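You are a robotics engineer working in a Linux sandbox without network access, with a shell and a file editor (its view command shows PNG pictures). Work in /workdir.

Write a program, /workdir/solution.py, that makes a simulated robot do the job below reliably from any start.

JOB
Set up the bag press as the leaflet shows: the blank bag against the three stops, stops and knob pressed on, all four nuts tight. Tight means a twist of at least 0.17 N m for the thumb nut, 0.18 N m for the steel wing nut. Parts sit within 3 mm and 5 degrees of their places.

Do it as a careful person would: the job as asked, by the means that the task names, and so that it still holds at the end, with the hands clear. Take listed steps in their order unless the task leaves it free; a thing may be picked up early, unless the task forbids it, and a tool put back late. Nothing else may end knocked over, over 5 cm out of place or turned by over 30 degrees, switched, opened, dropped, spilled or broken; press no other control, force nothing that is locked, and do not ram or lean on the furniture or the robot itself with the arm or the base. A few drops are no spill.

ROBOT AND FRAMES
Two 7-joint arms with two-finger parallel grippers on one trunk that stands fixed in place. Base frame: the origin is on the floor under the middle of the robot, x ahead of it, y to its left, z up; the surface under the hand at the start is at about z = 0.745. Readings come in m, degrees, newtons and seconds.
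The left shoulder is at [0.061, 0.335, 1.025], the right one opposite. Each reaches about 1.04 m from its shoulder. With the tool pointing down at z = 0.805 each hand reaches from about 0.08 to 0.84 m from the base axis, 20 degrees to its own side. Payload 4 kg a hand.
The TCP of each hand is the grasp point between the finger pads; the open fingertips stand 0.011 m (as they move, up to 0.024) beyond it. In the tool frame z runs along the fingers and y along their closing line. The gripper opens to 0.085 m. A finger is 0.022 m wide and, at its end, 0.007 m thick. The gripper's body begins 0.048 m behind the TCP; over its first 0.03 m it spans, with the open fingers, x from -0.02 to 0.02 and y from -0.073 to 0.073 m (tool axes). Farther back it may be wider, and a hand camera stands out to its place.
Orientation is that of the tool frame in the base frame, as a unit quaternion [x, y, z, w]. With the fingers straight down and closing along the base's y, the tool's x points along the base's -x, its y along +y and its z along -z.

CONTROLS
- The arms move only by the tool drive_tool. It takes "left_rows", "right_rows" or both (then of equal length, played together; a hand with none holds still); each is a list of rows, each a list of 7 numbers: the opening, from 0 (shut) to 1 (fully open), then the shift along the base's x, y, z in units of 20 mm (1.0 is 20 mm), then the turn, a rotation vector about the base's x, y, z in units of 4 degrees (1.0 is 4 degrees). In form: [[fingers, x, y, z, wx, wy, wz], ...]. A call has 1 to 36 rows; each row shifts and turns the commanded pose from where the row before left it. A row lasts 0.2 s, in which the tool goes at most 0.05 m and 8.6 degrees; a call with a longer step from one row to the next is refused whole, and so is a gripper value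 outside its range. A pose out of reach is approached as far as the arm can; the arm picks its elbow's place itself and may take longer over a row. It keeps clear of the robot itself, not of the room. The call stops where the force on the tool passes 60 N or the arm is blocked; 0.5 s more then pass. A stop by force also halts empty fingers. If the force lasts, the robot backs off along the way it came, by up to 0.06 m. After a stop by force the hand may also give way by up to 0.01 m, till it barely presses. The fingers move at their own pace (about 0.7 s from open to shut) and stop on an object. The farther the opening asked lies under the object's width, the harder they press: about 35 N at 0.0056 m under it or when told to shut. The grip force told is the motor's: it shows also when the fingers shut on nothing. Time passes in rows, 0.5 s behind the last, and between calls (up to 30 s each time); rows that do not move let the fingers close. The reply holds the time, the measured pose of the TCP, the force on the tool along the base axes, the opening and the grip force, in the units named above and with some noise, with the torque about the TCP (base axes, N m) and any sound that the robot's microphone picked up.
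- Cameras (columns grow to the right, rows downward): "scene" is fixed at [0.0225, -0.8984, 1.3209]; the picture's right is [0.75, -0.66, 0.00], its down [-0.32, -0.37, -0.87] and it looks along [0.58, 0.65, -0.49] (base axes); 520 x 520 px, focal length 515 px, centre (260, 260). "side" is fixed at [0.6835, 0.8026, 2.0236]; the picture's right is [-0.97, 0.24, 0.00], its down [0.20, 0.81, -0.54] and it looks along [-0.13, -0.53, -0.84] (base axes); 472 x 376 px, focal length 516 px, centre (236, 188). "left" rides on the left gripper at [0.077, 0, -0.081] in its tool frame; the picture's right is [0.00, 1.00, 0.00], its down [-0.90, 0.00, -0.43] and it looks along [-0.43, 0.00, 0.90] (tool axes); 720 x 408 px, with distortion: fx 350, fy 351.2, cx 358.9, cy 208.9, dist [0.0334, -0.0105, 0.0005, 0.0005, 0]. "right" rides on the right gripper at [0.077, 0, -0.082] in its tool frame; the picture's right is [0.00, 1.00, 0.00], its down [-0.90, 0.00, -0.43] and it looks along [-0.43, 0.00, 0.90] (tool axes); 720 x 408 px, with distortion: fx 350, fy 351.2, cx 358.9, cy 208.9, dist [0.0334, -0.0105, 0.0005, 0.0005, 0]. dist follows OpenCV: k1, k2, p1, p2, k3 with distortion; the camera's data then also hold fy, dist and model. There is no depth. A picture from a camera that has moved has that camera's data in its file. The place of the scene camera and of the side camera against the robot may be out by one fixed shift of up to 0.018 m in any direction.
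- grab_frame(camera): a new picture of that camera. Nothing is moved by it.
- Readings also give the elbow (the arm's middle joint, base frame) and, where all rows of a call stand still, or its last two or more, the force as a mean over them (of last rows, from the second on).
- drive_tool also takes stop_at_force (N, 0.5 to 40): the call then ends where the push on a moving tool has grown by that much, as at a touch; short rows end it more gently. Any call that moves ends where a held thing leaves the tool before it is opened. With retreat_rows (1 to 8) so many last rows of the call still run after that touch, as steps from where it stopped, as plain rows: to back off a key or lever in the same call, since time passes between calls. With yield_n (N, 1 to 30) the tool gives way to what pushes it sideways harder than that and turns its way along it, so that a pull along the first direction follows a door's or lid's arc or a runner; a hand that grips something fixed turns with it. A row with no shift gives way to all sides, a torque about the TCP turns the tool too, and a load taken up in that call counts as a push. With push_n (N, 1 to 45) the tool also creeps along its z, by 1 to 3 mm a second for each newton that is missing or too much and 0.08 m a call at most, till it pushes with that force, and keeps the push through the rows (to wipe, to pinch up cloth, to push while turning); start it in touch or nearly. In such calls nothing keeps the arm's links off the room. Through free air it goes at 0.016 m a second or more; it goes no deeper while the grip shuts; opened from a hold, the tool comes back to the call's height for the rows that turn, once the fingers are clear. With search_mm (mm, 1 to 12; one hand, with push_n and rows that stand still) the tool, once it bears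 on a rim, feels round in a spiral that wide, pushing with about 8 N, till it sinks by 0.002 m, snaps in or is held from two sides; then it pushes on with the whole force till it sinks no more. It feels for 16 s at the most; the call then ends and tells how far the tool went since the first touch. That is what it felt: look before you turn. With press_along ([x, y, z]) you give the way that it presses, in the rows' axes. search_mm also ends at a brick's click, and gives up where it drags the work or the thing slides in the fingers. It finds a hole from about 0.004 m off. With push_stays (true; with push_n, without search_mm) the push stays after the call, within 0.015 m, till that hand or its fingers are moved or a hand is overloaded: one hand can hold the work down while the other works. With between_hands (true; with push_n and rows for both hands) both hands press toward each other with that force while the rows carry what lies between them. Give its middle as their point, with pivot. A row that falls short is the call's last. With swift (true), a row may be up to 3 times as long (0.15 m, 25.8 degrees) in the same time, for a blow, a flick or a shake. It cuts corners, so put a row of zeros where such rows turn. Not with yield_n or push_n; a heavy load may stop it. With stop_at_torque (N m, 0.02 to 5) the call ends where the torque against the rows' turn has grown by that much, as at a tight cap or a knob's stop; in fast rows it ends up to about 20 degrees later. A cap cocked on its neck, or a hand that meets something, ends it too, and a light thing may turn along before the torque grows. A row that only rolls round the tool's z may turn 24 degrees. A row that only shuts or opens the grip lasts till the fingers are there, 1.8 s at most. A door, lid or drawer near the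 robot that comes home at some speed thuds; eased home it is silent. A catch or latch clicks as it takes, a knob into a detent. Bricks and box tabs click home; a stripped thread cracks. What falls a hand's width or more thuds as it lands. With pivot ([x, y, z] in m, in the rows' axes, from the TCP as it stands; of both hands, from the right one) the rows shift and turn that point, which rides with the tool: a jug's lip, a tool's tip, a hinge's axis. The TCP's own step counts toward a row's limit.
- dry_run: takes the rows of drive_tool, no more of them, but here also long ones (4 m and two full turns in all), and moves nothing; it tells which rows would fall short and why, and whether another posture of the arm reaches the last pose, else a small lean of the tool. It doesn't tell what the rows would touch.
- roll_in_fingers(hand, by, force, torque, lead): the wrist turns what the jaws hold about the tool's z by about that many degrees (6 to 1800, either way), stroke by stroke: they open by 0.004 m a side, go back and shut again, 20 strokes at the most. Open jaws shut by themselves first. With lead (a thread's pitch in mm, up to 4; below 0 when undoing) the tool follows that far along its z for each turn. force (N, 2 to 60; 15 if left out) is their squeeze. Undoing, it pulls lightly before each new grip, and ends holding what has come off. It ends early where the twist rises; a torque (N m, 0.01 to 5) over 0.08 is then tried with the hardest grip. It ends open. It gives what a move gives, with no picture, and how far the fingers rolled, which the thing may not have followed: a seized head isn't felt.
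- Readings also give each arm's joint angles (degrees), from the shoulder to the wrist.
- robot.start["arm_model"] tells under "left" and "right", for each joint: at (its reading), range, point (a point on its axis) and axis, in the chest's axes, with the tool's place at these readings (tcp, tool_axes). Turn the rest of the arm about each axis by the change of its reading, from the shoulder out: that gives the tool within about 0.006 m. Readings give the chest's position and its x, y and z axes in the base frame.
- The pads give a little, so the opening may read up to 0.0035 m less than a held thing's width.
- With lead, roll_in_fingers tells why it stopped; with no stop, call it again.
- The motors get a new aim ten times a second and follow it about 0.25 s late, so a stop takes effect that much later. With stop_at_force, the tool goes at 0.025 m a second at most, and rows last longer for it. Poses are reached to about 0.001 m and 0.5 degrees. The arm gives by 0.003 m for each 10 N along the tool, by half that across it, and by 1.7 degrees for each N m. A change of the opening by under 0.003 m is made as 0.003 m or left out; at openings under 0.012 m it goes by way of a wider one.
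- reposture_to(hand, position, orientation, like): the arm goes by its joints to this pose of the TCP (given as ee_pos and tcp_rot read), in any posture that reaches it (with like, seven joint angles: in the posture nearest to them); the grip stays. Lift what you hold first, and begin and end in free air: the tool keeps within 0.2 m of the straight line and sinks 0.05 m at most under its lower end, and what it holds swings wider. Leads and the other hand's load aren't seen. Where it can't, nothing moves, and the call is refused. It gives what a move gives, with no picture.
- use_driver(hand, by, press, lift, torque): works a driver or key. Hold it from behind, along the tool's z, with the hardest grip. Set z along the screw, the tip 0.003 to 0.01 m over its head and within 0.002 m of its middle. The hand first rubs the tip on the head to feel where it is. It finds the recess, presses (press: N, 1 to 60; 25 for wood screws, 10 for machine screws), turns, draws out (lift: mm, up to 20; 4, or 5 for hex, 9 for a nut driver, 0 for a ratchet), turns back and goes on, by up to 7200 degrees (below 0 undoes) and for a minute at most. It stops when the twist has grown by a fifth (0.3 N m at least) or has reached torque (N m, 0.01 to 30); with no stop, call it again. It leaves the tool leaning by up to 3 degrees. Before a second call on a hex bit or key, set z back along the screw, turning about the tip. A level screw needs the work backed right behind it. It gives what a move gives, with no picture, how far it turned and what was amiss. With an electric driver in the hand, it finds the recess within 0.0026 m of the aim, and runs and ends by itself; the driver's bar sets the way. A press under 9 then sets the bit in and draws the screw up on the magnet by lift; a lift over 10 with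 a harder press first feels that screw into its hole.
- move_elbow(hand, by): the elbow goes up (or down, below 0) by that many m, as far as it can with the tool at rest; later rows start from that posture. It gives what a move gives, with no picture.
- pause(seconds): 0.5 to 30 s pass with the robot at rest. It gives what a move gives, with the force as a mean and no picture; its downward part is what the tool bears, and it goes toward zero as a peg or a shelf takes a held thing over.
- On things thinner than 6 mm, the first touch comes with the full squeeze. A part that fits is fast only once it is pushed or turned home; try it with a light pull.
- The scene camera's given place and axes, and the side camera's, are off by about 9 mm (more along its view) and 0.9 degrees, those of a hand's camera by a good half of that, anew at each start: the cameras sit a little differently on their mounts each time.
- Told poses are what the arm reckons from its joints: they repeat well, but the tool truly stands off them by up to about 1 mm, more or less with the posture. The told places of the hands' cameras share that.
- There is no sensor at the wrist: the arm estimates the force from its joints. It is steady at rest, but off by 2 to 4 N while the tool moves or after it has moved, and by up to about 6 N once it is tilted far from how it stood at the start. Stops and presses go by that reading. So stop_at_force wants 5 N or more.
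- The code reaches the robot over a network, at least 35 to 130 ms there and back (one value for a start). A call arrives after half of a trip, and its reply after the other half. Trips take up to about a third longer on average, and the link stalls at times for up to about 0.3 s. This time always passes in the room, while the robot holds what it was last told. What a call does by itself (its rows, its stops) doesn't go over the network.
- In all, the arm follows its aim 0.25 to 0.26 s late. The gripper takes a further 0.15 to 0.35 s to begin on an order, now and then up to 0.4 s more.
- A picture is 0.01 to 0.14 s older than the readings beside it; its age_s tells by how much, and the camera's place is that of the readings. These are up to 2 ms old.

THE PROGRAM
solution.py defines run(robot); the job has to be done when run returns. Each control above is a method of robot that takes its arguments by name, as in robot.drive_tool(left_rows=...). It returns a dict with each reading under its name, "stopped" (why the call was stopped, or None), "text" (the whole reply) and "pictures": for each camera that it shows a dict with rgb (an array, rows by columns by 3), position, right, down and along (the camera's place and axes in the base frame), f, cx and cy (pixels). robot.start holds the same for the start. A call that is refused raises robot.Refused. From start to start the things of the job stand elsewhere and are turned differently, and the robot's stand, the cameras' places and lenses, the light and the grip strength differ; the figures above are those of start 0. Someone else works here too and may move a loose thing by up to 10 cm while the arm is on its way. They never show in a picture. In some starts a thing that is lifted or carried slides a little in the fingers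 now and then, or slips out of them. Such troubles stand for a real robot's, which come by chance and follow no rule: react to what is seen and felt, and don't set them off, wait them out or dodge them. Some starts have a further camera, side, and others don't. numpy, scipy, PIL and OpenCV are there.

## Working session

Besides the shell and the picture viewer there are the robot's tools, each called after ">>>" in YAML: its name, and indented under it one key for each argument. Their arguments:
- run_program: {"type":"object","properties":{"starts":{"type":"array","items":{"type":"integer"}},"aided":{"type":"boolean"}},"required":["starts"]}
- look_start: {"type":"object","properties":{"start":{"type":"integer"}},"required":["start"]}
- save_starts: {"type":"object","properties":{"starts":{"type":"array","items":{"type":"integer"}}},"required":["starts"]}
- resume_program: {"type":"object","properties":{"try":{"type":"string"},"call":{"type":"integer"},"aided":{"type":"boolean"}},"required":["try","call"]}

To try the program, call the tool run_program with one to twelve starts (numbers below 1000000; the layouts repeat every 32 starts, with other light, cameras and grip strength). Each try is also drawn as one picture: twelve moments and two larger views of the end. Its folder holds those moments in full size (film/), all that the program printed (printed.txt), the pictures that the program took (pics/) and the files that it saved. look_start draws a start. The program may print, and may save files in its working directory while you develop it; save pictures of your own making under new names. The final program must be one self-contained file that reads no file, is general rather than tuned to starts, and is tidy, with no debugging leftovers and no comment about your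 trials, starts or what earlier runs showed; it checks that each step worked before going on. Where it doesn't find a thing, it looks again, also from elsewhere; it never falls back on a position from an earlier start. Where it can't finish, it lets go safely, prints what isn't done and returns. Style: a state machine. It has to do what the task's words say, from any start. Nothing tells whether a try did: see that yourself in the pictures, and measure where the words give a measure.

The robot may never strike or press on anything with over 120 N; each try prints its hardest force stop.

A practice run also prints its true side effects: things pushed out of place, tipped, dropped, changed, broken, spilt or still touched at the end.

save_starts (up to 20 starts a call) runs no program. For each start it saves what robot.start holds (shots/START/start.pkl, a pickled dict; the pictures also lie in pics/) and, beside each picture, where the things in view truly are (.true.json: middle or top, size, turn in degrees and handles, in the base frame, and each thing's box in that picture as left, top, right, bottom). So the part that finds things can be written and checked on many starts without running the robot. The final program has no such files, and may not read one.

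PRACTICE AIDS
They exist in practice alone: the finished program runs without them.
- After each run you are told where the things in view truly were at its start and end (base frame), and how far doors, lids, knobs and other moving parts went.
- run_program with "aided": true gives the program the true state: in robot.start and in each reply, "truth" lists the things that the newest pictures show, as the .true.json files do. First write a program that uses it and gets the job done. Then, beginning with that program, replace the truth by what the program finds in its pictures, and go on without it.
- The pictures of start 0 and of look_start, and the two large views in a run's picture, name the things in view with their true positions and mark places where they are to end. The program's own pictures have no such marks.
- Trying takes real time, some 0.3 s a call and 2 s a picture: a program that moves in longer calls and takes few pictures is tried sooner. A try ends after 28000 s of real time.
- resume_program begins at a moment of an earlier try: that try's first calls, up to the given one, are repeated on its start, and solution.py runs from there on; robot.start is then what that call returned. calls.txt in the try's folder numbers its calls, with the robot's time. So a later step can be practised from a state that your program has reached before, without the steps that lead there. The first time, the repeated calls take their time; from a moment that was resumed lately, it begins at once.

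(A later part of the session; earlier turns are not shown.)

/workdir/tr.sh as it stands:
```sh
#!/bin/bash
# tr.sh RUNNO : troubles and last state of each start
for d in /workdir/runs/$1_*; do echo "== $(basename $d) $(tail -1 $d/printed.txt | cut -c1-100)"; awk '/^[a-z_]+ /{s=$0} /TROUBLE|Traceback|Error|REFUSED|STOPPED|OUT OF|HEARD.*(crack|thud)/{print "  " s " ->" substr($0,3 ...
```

>>> run_program:
  starts: [132,149,133,129,128,151,142,130]

```text
start 132: the program ran to its end; ended at 526 s after 201 calls; force stops 0; side effects: none; picture: runs/030_start132/film.png
truly, at the start (base frame, m): screen rest middle [0.662, -0.426, 0.765], turned 3.0 degrees; screen rest middle [0.26, -0.208, 0.765], turned 101.0 degrees; hinge block middle [0.578, -0.267, 0.764], turned -112.0 degrees; hinge block middle [0.51, -0.357, 0.764], turned -90.0 degrees; hinge bar middle [0.704, 0.254, 0.776], turned 78.0 degrees; hinge keeper middle [0.573, -0.532, 0.758], turned 25.0 degrees; hinge keeper middle [0.5, -0.441, 0.758], turned -48.0 degrees; flat paper bag middle [0.604, 0.24, 0.815], turned -90.0 degrees; small printing screen middle [0.363, 0.268, 0.768], turned -99.0 degrees; clamp jaw middle [0.429, -0.432, 0.759], turned -90.0 degrees; clamp jaw middle [0.429, -0.494, 0.759], turned -90.0 degrees; small squeegee middle [0.597, -0.39, 0.789], turned -90.0 degrees; register stop middle [0.308, -0.278, 0.763], turned 39.0 degrees; register stop middle [0.31, -0.357, 0.763], turned -90.0 degrees; register stop middle [0.241, -0.404, 0.754], turned 87.0 degrees; thumb nut middle [0.352, -0.309, 0.762], turned -34.0 degrees
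truly, at the end (base frame, m): screen rest middle [0.35, 0.003, 0.783], turned -90.0 degrees; screen rest middle [0.26, -0.208, 0.765], turned 101.0 degrees; hinge block middle [0.578, -0.267, 0.764], turned -112.0 degrees; hinge block middle [0.51, -0.357, 0.764], turned -90.0 degrees; hinge bar middle [0.704, 0.254, 0.776], turned 78.0 degrees; hinge keeper middle [0.573, -0.532, 0.758], turned 25.0 degrees; hinge keeper middle [0.5, -0.441, 0.758], turned -48.0 degrees; flat paper bag middle [0.604, 0.24, 0.815], turned -90.0 degrees; small printing screen middle [0.363, 0.268, 0.768], turned -99.0 degrees; clamp jaw middle [0.429, -0.432, 0.759], turned -90.0 degrees; clamp jaw middle [0.429, -0.494, 0.759], turned -90.0 degrees; small squeegee middle [0.597, -0.39, 0.789], turned -90.0 degrees; register stop middle [0.308, -0.278, 0.763], turned 39.0 degrees; register stop middle [0.31, -0.357, 0.763], turned -90.0 degrees; register stop middle [0.241, -0.404, 0.754], turned 87.0 degrees; thumb nut middle [0.352, -0.309, 0.762], turned -34.0 degrees
rest: the arm found no way
rest: the arm found no way
rest: the arm found no way
rest: the arm found no way
left 11 t 526 real 628 calls 201

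start 149: the program ran to its end; ended at 813 s after 413 calls; force stops 1, the hardest at 60 N; side effects: none; picture: runs/030_start149/film.png
truly, at the start (base frame, m): screen rest middle [0.385, -0.6, 0.765], turned -120.0 degrees; screen rest middle [0.457, -0.432, 0.765], turned -8.0 degrees; hinge block middle [0.56, -0.345, 0.764], turned -90.0 degrees; hinge block middle [0.503, -0.343, 0.764], turned -5.0 degrees; hinge bar middle [0.573, 0.278, 0.776], turned 90.0 degrees; hinge keeper middle [0.612, -0.588, 0.758], turned 63.0 degrees; hinge keeper middle [0.651, -0.531, 0.758], turned -85.0 degrees; flat paper bag middle [0.654, 0.19, 0.815], turned -90.0 degrees; small printing screen middle [0.414, 0.214, 0.768], turned -107.0 degrees; clamp jaw middle [0.479, -0.482, 0.759], turned -90.0 degrees; clamp jaw middle [0.479, -0.544, 0.759], turned -90.0 degrees; small squeegee middle [0.729, -0.465, 0.787], turned 31.0 degrees; register stop middle [0.339, -0.341, 0.763], turned 107.0 degrees; register stop middle [0.34, -0.394, 0.763], turned -154.0 degrees; register stop middle [0.323, -0.458, 0.763], turned 113.0 degrees; thumb nut middle [0.378, -0.325, 0.762], turned -96.0 degrees
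truly, at the end (base frame, m): screen rest middle [0.4, -0.213, 0.783], turned -90.0 degrees; screen rest middle [0.4, -0.047, 0.783], turned -90.0 degrees; hinge block middle [0.614, -0.012, 0.782], turned -90.0 degrees; hinge block middle [0.614, -0.249, 0.782], turned -88.0 degrees; hinge bar middle [0.588, -0.131, 0.794], turned -90.0 degrees; hinge keeper middle [0.612, -0.588, 0.758], turned 63.0 degrees; hinge keeper middle [0.651, -0.531, 0.758], turned -85.0 degrees; flat paper bag middle [0.654, 0.19, 0.815], turned -90.0 degrees; small printing screen middle [0.495, -0.13, 0.789], turned -90.0 degrees; clamp jaw middle [0.592, -0.186, 0.795], turned -90.0 degrees; clamp jaw middle [0.592, -0.075, 0.795], turned -91.0 degrees; small squeegee middle [0.729, -0.465, 0.787], turned 31.0 degrees; register stop middle [0.339, -0.341, 0.763], turned 107.0 degrees; register stop middle [0.34, -0.394, 0.763], turned -154.0 degrees; register stop middle [0.323, -0.458, 0.763], turned 113.0 degrees; thumb nut middle [0.378, -0.325, 0.762], turned -96.0 degrees
jaw: it does not sit at its place
jaw: the hinge bar is not where it was seen
jaw: it does not sit at its place
jaw: it does not sit at its place
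left 4 t 813 real 1171 calls 413

start 133: the program ran to its end; ended at 1030 s after 548 calls; force stops 1, the hardest at 60 N; side effects: none; picture: runs/030_start133/film.png
truly, at the start (base frame, m): screen rest middle [0.67, -0.286, 0.765], turned 33.0 degrees; screen rest middle [0.756, -0.418, 0.765], turned 72.0 degrees; hinge block middle [0.584, -0.549, 0.764], turned 161.0 degrees; hinge block middle [0.61, -0.357, 0.764], turned -90.0 degrees; hinge bar middle [0.638, 0.232, 0.776], turned -90.0 degrees; hinge keeper middle [0.68, -0.537, 0.758], turned 43.0 degrees; hinge keeper middle [0.47, -0.49, 0.758], turned 1.0 degrees; flat paper bag middle [0.704, 0.24, 0.815], turned -90.0 degrees; small printing screen middle [0.447, 0.316, 0.768], turned 90.0 degrees; clamp jaw middle [0.529, -0.432, 0.759], turned -90.0 degrees; clamp jaw middle [0.529, -0.494, 0.759], turned -90.0 degrees; small squeegee middle [0.697, -0.39, 0.789], turned -90.0 degrees; register stop middle [0.379, -0.291, 0.763], turned -22.0 degrees; register stop middle [0.379, -0.376, 0.763], turned -124.0 degrees; register stop middle [0.395, -0.415, 0.763], turned 171.0 degrees; thumb nut middle [0.443, -0.31, 0.762], turned -43.0 degrees
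truly, at the end (base frame, m): screen rest middle [0.45, 0.003, 0.783], turned -90.0 degrees; screen rest middle [0.45, -0.163, 0.783], turned -90.0 degrees; hinge block middle [0.665, 0.039, 0.782], turned -90.0 degrees; hinge block middle [0.665, -0.198, 0.782], turned -90.0 degrees; hinge bar middle [0.639, -0.079, 0.794], turned -90.0 degrees; hinge keeper middle [0.68, -0.537, 0.758], turned 43.0 degrees; hinge keeper middle [0.47, -0.49, 0.758], turned 1.0 degrees; flat paper bag middle [0.704, 0.24, 0.815], turned -90.0 degrees; small printing screen middle [0.545, -0.077, 0.789], turned -90.0 degrees; clamp jaw middle [0.642, -0.023, 0.795], turned -90.0 degrees; clamp jaw middle [0.642, -0.134, 0.795], turned -89.0 degrees; small squeegee middle [0.407, -0.078, 0.807], turned 90.0 degrees; register stop middle [0.379, -0.291, 0.763], turned -22.0 degrees; register stop middle [0.379, -0.376, 0.763], turned -124.0 degrees; register stop middle [0.395, -0.415, 0.763], turned 171.0 degrees; thumb nut middle [0.443, -0.31, 0.762], turned -43.0 degrees
hinge block: it slipped out of the fingers
hinge block: it is not where it was seen
wing nut: it is not where it was seen
wing nut: it slipped out of the fingers
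The bag press is set up.
left 0 t 1030 real 1247 calls 548

start 129: the program ran to its end; ended at 953 s after 476 calls; force stops 0; side effects: none; picture: runs/030_start129/film.png
truly, at the start (base frame, m): screen rest middle [0.581, -0.224, 0.765], turned 52.0 degrees; screen rest middle [0.516, -0.297, 0.765], turned -156.0 degrees; hinge block middle [0.593, -0.342, 0.764], turned 168.0 degrees; hinge block middle [0.689, -0.479, 0.764], turned -59.0 degrees; hinge bar middle [0.638, 0.282, 0.776], turned -90.0 degrees; hinge keeper middle [0.363, -0.392, 0.758], turned 164.0 degrees; hinge keeper middle [0.604, -0.463, 0.758], turned -15.0 degrees; flat paper bag middle [0.704, 0.29, 0.815], turned -90.0 degrees; small printing screen middle [0.497, 0.367, 0.768], turned -80.0 degrees; clamp jaw middle [0.529, -0.382, 0.759], turned -90.0 degrees; clamp jaw middle [0.529, -0.444, 0.759], turned -90.0 degrees; small squeegee middle [0.697, -0.34, 0.789], turned -90.0 degrees; register stop middle [0.41, -0.28, 0.763], turned -33.0 degrees; register stop middle [0.4, -0.322, 0.763], turned 0.0 degrees; register stop middle [0.433, -0.339, 0.763], turned 166.0 degrees; thumb nut middle [0.511, -0.221, 0.762], turned -115.0 degrees
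truly, at the end (base frame, m): screen rest middle [0.45, -0.113, 0.783], turned -90.0 degrees; screen rest middle [0.45, 0.053, 0.783], turned -90.0 degrees; hinge block middle [0.665, 0.088, 0.782], turned -90.0 degrees; hinge block middle [0.664, -0.149, 0.782], turned -87.0 degrees; hinge bar middle [0.639, -0.032, 0.794], turned -90.0 degrees; hinge keeper middle [0.363, -0.392, 0.758], turned 164.0 degrees; hinge keeper middle [0.604, -0.463, 0.758], turned -15.0 degrees; flat paper bag middle [0.704, 0.29, 0.815], turned -90.0 degrees; small printing screen middle [0.546, -0.031, 0.789], turned -91.0 degrees; clamp jaw middle [0.643, 0.024, 0.795], turned -90.0 degrees; clamp jaw middle [0.642, -0.086, 0.795], turned -90.0 degrees; small squeegee middle [0.408, -0.031, 0.807], turned 90.0 degrees; register stop middle [0.41, -0.28, 0.763], turned -33.0 degrees; register stop middle [0.4, -0.322, 0.763], turned 0.0 degrees; register stop middle [0.433, -0.339, 0.763], turned 166.0 degrees; thumb nut middle [0.511, -0.221, 0.762], turned -115.0 degrees
rest: it is not where it was seen
The bag press is set up.
left 0 t 953 real 1223 calls 476

start 128: the program ran to its end; ended at 903 s after 446 calls; force stops 0; side effects: none; picture: runs/030_start128/film.png
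truly, at the start (base frame, m): screen rest middle [0.611, -0.254, 0.765], turned 60.0 degrees; screen rest middle [0.49, -0.466, 0.765], turned -176.0 degrees; hinge block middle [0.827, -0.33, 0.764], turned 106.0 degrees; hinge block middle [0.693, -0.301, 0.764], turned 83.0 degrees; hinge bar middle [0.688, 0.282, 0.776], turned -90.0 degrees; hinge keeper middle [0.814, -0.412, 0.758], turned 20.0 degrees; hinge keeper middle [0.66, -0.431, 0.758], turned -90.0 degrees; flat paper bag middle [0.754, 0.29, 0.815], turned -90.0 degrees; small printing screen middle [0.523, 0.371, 0.768], turned 98.0 degrees; clamp jaw middle [0.579, -0.382, 0.759], turned -90.0 degrees; clamp jaw middle [0.579, -0.444, 0.759], turned -90.0 degrees; small squeegee middle [0.729, -0.536, 0.759], turned -147.0 degrees; register stop middle [0.417, -0.273, 0.763], turned -64.0 degrees; register stop middle [0.42, -0.334, 0.763], turned 60.0 degrees; register stop middle [0.5, -0.412, 0.763], turned -141.0 degrees; thumb nut middle [0.517, -0.245, 0.762], turned -90.0 degrees
truly, at the end (base frame, m): screen rest middle [0.5, 0.054, 0.783], turned -90.0 degrees; screen rest middle [0.5, -0.113, 0.783], turned -90.0 degrees; hinge block middle [0.715, -0.148, 0.782], turned -89.0 degrees; hinge block middle [0.716, 0.088, 0.782], turned -90.0 degrees; hinge bar middle [0.689, -0.031, 0.794], turned -90.0 degrees; hinge keeper middle [0.814, -0.412, 0.758], turned 20.0 degrees; hinge keeper middle [0.66, -0.431, 0.758], turned -90.0 degrees; flat paper bag middle [0.754, 0.29, 0.815], turned -90.0 degrees; small printing screen middle [0.596, -0.032, 0.789], turned -90.0 degrees; clamp jaw middle [0.693, 0.023, 0.795], turned -90.0 degrees; clamp jaw middle [0.693, -0.087, 0.795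], turned -89.0 degrees; small squeegee middle [0.729, -0.536, 0.759], turned -147.0 degrees; register stop middle [0.417, -0.273, 0.763], turned -64.0 degrees; register stop middle [0.42, -0.334, 0.763], turned 60.0 degrees; register stop middle [0.5, -0.412, 0.763], turned -141.0 degrees; thumb nut middle [0.517, -0.245, 0.762], turned -90.0 degrees
wing nut: it is not where it was seen
wing nut: it is not where it was seen
wing nut: it is not where it was seen
wing nut: it is not where it was seen
left 3 t 903 real 1145 calls 446

start 151: the program ran to its end; ended at 580 s after 340 calls; force stops 0; side effects: none; picture: runs/030_start151/film.png
truly, at the start (base frame, m): screen rest middle [0.829, -0.552, 0.765], turned 175.0 degrees; screen rest middle [0.774, -0.332, 0.765], turned -148.0 degrees; hinge block middle [0.638, -0.388, 0.764], turned 53.0 degrees; hinge block middle [0.899, -0.428, 0.764], turned 127.0 degrees; hinge bar middle [0.738, 0.182, 0.776], turned -90.0 degrees; hinge keeper middle [0.758, -0.442, 0.758], turned -176.0 degrees; hinge keeper middle [0.744, -0.562, 0.758], turned 36.0 degrees; flat paper bag middle [0.804, 0.19, 0.815], turned -90.0 degrees; small printing screen middle [0.595, 0.182, 0.768], turned -90.0 degrees; clamp jaw middle [0.629, -0.482, 0.759], turned -90.0 degrees; clamp jaw middle [0.629, -0.544, 0.759], turned -90.0 degrees; small squeegee middle [0.881, -0.484, 0.787], turned 173.0 degrees; register stop middle [0.487, -0.364, 0.763], turned -70.0 degrees; register stop middle [0.47, -0.433, 0.763], turned -15.0 degrees; register stop middle [0.471, -0.513, 0.763], turned 7.0 degrees; thumb nut middle [0.567, -0.345, 0.762], turned -90.0 degrees
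truly, at the end (base frame, m): screen rest middle [0.55, -0.213, 0.783], turned -90.0 degrees; screen rest middle [0.55, -0.047, 0.783], turned -90.0 degrees; hinge block middle [0.765, -0.011, 0.782], turned -90.0 degrees; hinge block middle [0.765, -0.248, 0.782], turned -87.0 degrees; hinge bar middle [0.739, -0.13, 0.794], turned -90.0 degrees; hinge keeper middle [0.758, -0.442, 0.758], turned -176.0 degrees; hinge keeper middle [0.744, -0.562, 0.758], turned 36.0 degrees; flat paper bag middle [0.804, 0.19, 0.815], turned -90.0 degrees; small printing screen middle [0.645, -0.13, 0.789], turned -90.0 degrees; clamp jaw middle [0.744, -0.076, 0.795], turned -90.0 degrees; clamp jaw middle [0.744, -0.185, 0.795], turned -90.0 degrees; small squeegee middle [0.666, -0.375, 0.787], turned -150.0 degrees; register stop middle [0.487, -0.364, 0.763], turned -70.0 degrees; register stop middle [0.47, -0.433, 0.763], turned -15.0 degrees; register stop middle [0.471, -0.513, 0.763], turned 7.0 degrees; thumb nut middle [0.567, -0.345, 0.762], turned -90.0 degrees
rest: it is not where it was seen
hinge block: it slipped out of the fingers
hinge block: no hand can take the hinge block
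hinge block: the plate is not where it was seen
left 4 t 580 real 804 calls 340

start 142: the program ran to its end; ended at 2077 s after 1029 calls; force stops 0; side effects: none; picture: runs/030_start142/film.png
truly, at the start (base frame, m): screen rest middle [0.694, -0.135, 0.765], turned -109.0 degrees; screen rest middle [0.8, -0.347, 0.765], turned -81.0 degrees; hinge block middle [0.756, -0.133, 0.764], turned -12.0 degrees; hinge block middle [0.757, -0.409, 0.762], turned -57.0 degrees; hinge bar middle [0.738, 0.382, 0.776], turned -90.0 degrees; hinge keeper middle [0.603, -0.202, 0.758], turned 16.0 degrees; hinge keeper middle [0.887, -0.268, 0.758], turned 26.0 degrees; flat paper bag middle [0.804, 0.39, 0.815], turned -90.0 degrees; small printing screen middle [0.571, 0.399, 0.768], turned 1.0 degrees; clamp jaw middle [0.629, -0.282, 0.759], turned -90.0 degrees; clamp jaw middle [0.629, -0.344, 0.759], turned -90.0 degrees; small squeegee middle [0.797, -0.24, 0.789], turned -90.0 degrees; register stop middle [0.51, -0.145, 0.763], turned -90.0 degrees; register stop middle [0.473, -0.179, 0.763], turned 8.0 degrees; register stop middle [0.519, -0.285, 0.763], turned -128.0 degrees; thumb nut middle [0.599, -0.12, 0.762], turned 30.0 degrees
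truly, at the end (base frame, m): screen rest middle [0.55, 0.153, 0.783], turned -90.0 degrees; screen rest middle [0.55, -0.013, 0.783], turned -90.0 degrees; hinge block middle [0.765, 0.188, 0.782], turned -90.0 degrees; hinge block middle [0.765, -0.049, 0.782], turned -89.0 degrees; hinge bar middle [0.739, 0.068, 0.794], turned -90.0 degrees; hinge keeper middle [0.603, -0.202, 0.758], turned 16.0 degrees; hinge keeper middle [0.887, -0.268, 0.758], turned 26.0 degrees; flat paper bag middle [0.804, 0.39, 0.815], turned -90.0 degrees; small printing screen middle [0.646, 0.069, 0.789], turned -90.0 degrees; clamp jaw middle [0.743, 0.123, 0.795], turned -90.0 degrees; clamp jaw middle [0.743, 0.012, 0.795], turned -89.0 degrees; small squeegee middle [0.797, -0.24, 0.789], turned -90.0 degrees; register stop middle [0.51, -0.145, 0.763], turned -90.0 degrees; register stop middle [0.473, -0.179, 0.763], turned 8.0 degrees; register stop middle [0.519, -0.285, 0.763], turned -128.0 degrees; thumb nut middle [0.599, -0.12, 0.762], turned 30.0 degrees
screen: it does not sit at its place
screen: it does not sit at its place
wing nut: it does not sit at its place
wing nut: it is not where it was seen
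Not done: wing nut, knob, squeegee
left 3 t 2077 real 2358 calls 1029

start 130: the program ran to its end; ended at 525 s after 282 calls; force stops 0; side effects: none; picture: runs/030_start130/film.png
truly, at the start (base frame, m): screen rest middle [0.568, -0.281, 0.765], turned -35.0 degrees; screen rest middle [0.425, -0.579, 0.761], turned -24.0 degrees; hinge block middle [0.652, -0.365, 0.764], turned -107.0 degrees; hinge block middle [0.794, -0.375, 0.764], turned 22.0 degrees; hinge bar middle [0.688, 0.232, 0.776], turned -90.0 degrees; hinge keeper middle [0.644, -0.536, 0.758], turned 36.0 degrees; hinge keeper middle [0.646, -0.415, 0.758], turned -80.0 degrees; flat paper bag middle [0.754, 0.24, 0.815], turned -90.0 degrees; small printing screen middle [0.521, 0.247, 0.768], turned -125.0 degrees; clamp jaw middle [0.579, -0.432, 0.759], turned -90.0 degrees; clamp jaw middle [0.579, -0.494, 0.759], turned -90.0 degrees; small squeegee middle [0.728, -0.457, 0.787], turned -87.0 degrees; register stop middle [0.478, -0.316, 0.763], turned -87.0 degrees; register stop middle [0.42, -0.351, 0.763], turned 31.0 degrees; register stop middle [0.484, -0.402, 0.763], turned -149.0 degrees; thumb nut middle [0.517, -0.295, 0.762], turned -90.0 degrees
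truly, at the end (base frame, m): screen rest middle [0.5, 0.003, 0.783], turned -90.0 degrees; screen rest middle [0.5, -0.163, 0.783], turned -90.0 degrees; hinge block middle [0.715, 0.038, 0.782], turned -90.0 degrees; hinge block middle [0.715, -0.198, 0.782], turned -87.0 degrees; hinge bar middle [0.689, -0.082, 0.794], turned -90.0 degrees; hinge keeper middle [0.644, -0.536, 0.758], turned 36.0 degrees; hinge keeper middle [0.646, -0.415, 0.758], turned -80.0 degrees; flat paper bag middle [0.754, 0.24, 0.815], turned -90.0 degrees; small printing screen middle [0.595, -0.082, 0.789], turned -90.0 degrees; clamp jaw middle [0.624, -0.118, 0.781], turned -99.0 degrees; clamp jaw middle [0.596, -0.331, 0.762], turned 81.0 degrees; small squeegee middle [0.728, -0.457, 0.787], turned -87.0 degrees; register stop middle [0.478, -0.316, 0.763], turned -87.0 degrees; register stop middle [0.42, -0.351, 0.763], turned 31.0 degrees; register stop middle [0.484, -0.402, 0.763], turned -149.0 degrees; thumb nut middle [0.517, -0.295, 0.762], turned -90.0 degrees
hinge bar: it slipped out of the fingers
jaw: it slipped out of the fingers
jaw: it slipped out of the fingers
jaw: it is not where it was seen
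left 6 t 525 real 765 calls 282
```

```bash
cd /workdir && ./tr.sh 030 && wc -l src/*.py
```

```text
== 030_start128 left 3 t 903 real 1145 calls 446
  inspect wing nut #384 t784 v63 right -> TROUBLE it is not where it was seen
  inspect wing nut #397 t806 v64 right -> TROUBLE it is not where it was seen
  inspect wing nut #414 t840 v65 right -> TROUBLE it is not where it was seen
  inspect wing nut #427 t866 v66 right -> TROUBLE it is not where it was seen
  inspect wing nut #441 t894 v67 right -> TROUBLE it is not where it was seen
  last: inspect wing nut #441 t894 v67 right
== 030_start129 left 0 t 953 real 1223 calls 476
  inspect rest #59 t138 v7 right -> TROUBLE it is not where it was seen
  screw_wing_nut wing nut #356 t694 v64 right -> STOPPED stopped in row 1 (right hand): the held thing left the tool
  last: finish  #475 t949 v76 right
== 030_start130 left 6 t 525 real 765 calls 282
  grasp hinge bar #168 t316 v29 right -> STOPPED stopped in row 4 (right hand): the held thing left the tool
  grasp hinge bar #168 t316 v29 right -> TROUBLE it slipped out of the fingers
  carry jaw #258 t492 v48 right -> STOPPED stopped in row 13 (right hand): the held thing left the tool
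  carry jaw #258 t492 v48 right -> TROUBLE it slipped out of the fingers
  carry jaw #269 t508 v50 right -> STOPPED stopped in row 9 (right hand): the held thing left the tool
  carry jaw #269 t508 v50 right -> TROUBLE it slipped out of the fingers
  inspect jaw #274 t514 v50 right -> TROUBLE it is not where it was seen
  inspect jaw #278 t520 v51 right -> TROUBLE it is not where it was seen
  last: inspect jaw #278 t520 v51 right
== 030_start132 left 11 t 526 real 628 calls 201
  inspect rest #149 t294 v7 right -> TROUBLE the arm found no way
  inspect rest #158 t347 v7 right -> TROUBLE the arm found no way
  inspect rest #171 t396 v7 right -> TROUBLE the arm found no way
  inspect rest #181 t440 v7 right -> TROUBLE the arm found no way
  inspect rest #191 t483 v7 right -> TROUBLE the arm found no way
  last: inspect rest #191 t483 v7 right
== 030_start133 left 0 t 1030 real 1247 calls 548
  carry hinge block #91 t189 v15 right -> STOPPED stopped in row 6 (right hand): the held thing left the tool
  carry hinge block #91 t189 v15 right -> TROUBLE it slipped out of the fingers
  inspect hinge block #115 t226 v21 right -> TROUBLE it is not where it was seen
  inspect wing nut #251 t444 v53 right -> TROUBLE it is not where it was seen
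  grasp wing nut #262 t478 v55 right -> STOPPED stopped in row 1 (right hand): the force on the tool passed its limit at 60 N (the readings are from after the stop)
  grasp wing nut #280 t513 v58 right -> STOPPED stopped in row 4 (right hand): the held thing left the tool
  grasp wing nut #280 t513 v58 right -> TROUBLE it slipped out of the fingers
  screw_wing_nut wing nut #309 t557 v64 right -> STOPPED stopped in row 1 (right hand): the held thing left the tool
  screw_wing_nut wing nut #425 t801 v73 right -> STOPPED stopped in row 1 (right hand): the held thing left the tool
  last: finish  #547 t1026 v85 right
== 030_start142 left 3 t 2077 real 2358 calls 1029
  check screen #200 t389 v39 left -> TROUBLE it does not sit at its place
  check screen #226 t432 v46 left -> TROUBLE it does not sit at its place
  screw_wing_nut wing nut #473 t884 v87 right -> STOPPED stopped in row 1 (right hand): the held thing left the tool
  screw_wing_nut wing nut #473 t884 v87 right -> STOPPED stopped in row 1 (right hand): the held thing left the tool
  check wing nut #547 t1063 v87 right -> TROUBLE it does not sit at its place
  inspect wing nut #552 t1068 v88 right -> TROUBLE it is not where it was seen
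  last: give_up wing nut #1028 t2069 v90 left
== 030_start149 left 4 t 813 real 1171 calls 413
  seat jaw #197 t358 v42 right -> STOPPED stopped in row 2 (right hand): the force on the tool passed its limit at 60 N (the readings are from after the stop)
  check jaw #206 t429 v42 right -> TROUBLE it does not sit at its place
  carry jaw #220 t454 v46 right -> TROUBLE the hinge bar is not where it was seen
  check jaw #249 t508 v54 right -> TROUBLE it does not sit at its place
  check jaw #271 t552 v61 right -> TROUBLE it does not sit at its place
  check wing nut #408 t808 v80 right -> TROUBLE it does not sit at its place
  last: check wing nut #408 t808 v80 right
== 030_start151 left 4 t 580 real 804 calls 340
  inspect rest #70 t166 v7 right -> TROUBLE it is not where it was seen
  carry hinge block #133 t262 v18 right -> STOPPED stopped in row 26 (right hand): the held thing left the tool
  carry hinge block #133 t262 v18 right -> TROUBLE it slipped out of the fingers
  plan hinge block #138 t276 v19 right -> TROUBLE no hand can take the hinge block
  carry hinge block #206 t378 v33 right -> TROUBLE the plate is not where it was seen
  inspect wing nut #335 t572 v66 right -> TROUBLE it is not where it was seen
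  last: inspect wing nut #335 t572 v66 right
   402 src/a_geom.py
   111 src/b_shapes.py
   140 src/b_things.py
   167 src/c_arm.py
   125 src/d_calib.py
   174 src/e_find.py
   331 src/f_world.py
   391 src/g_plan.py
   657 src/h_job.py
  2498 total
```

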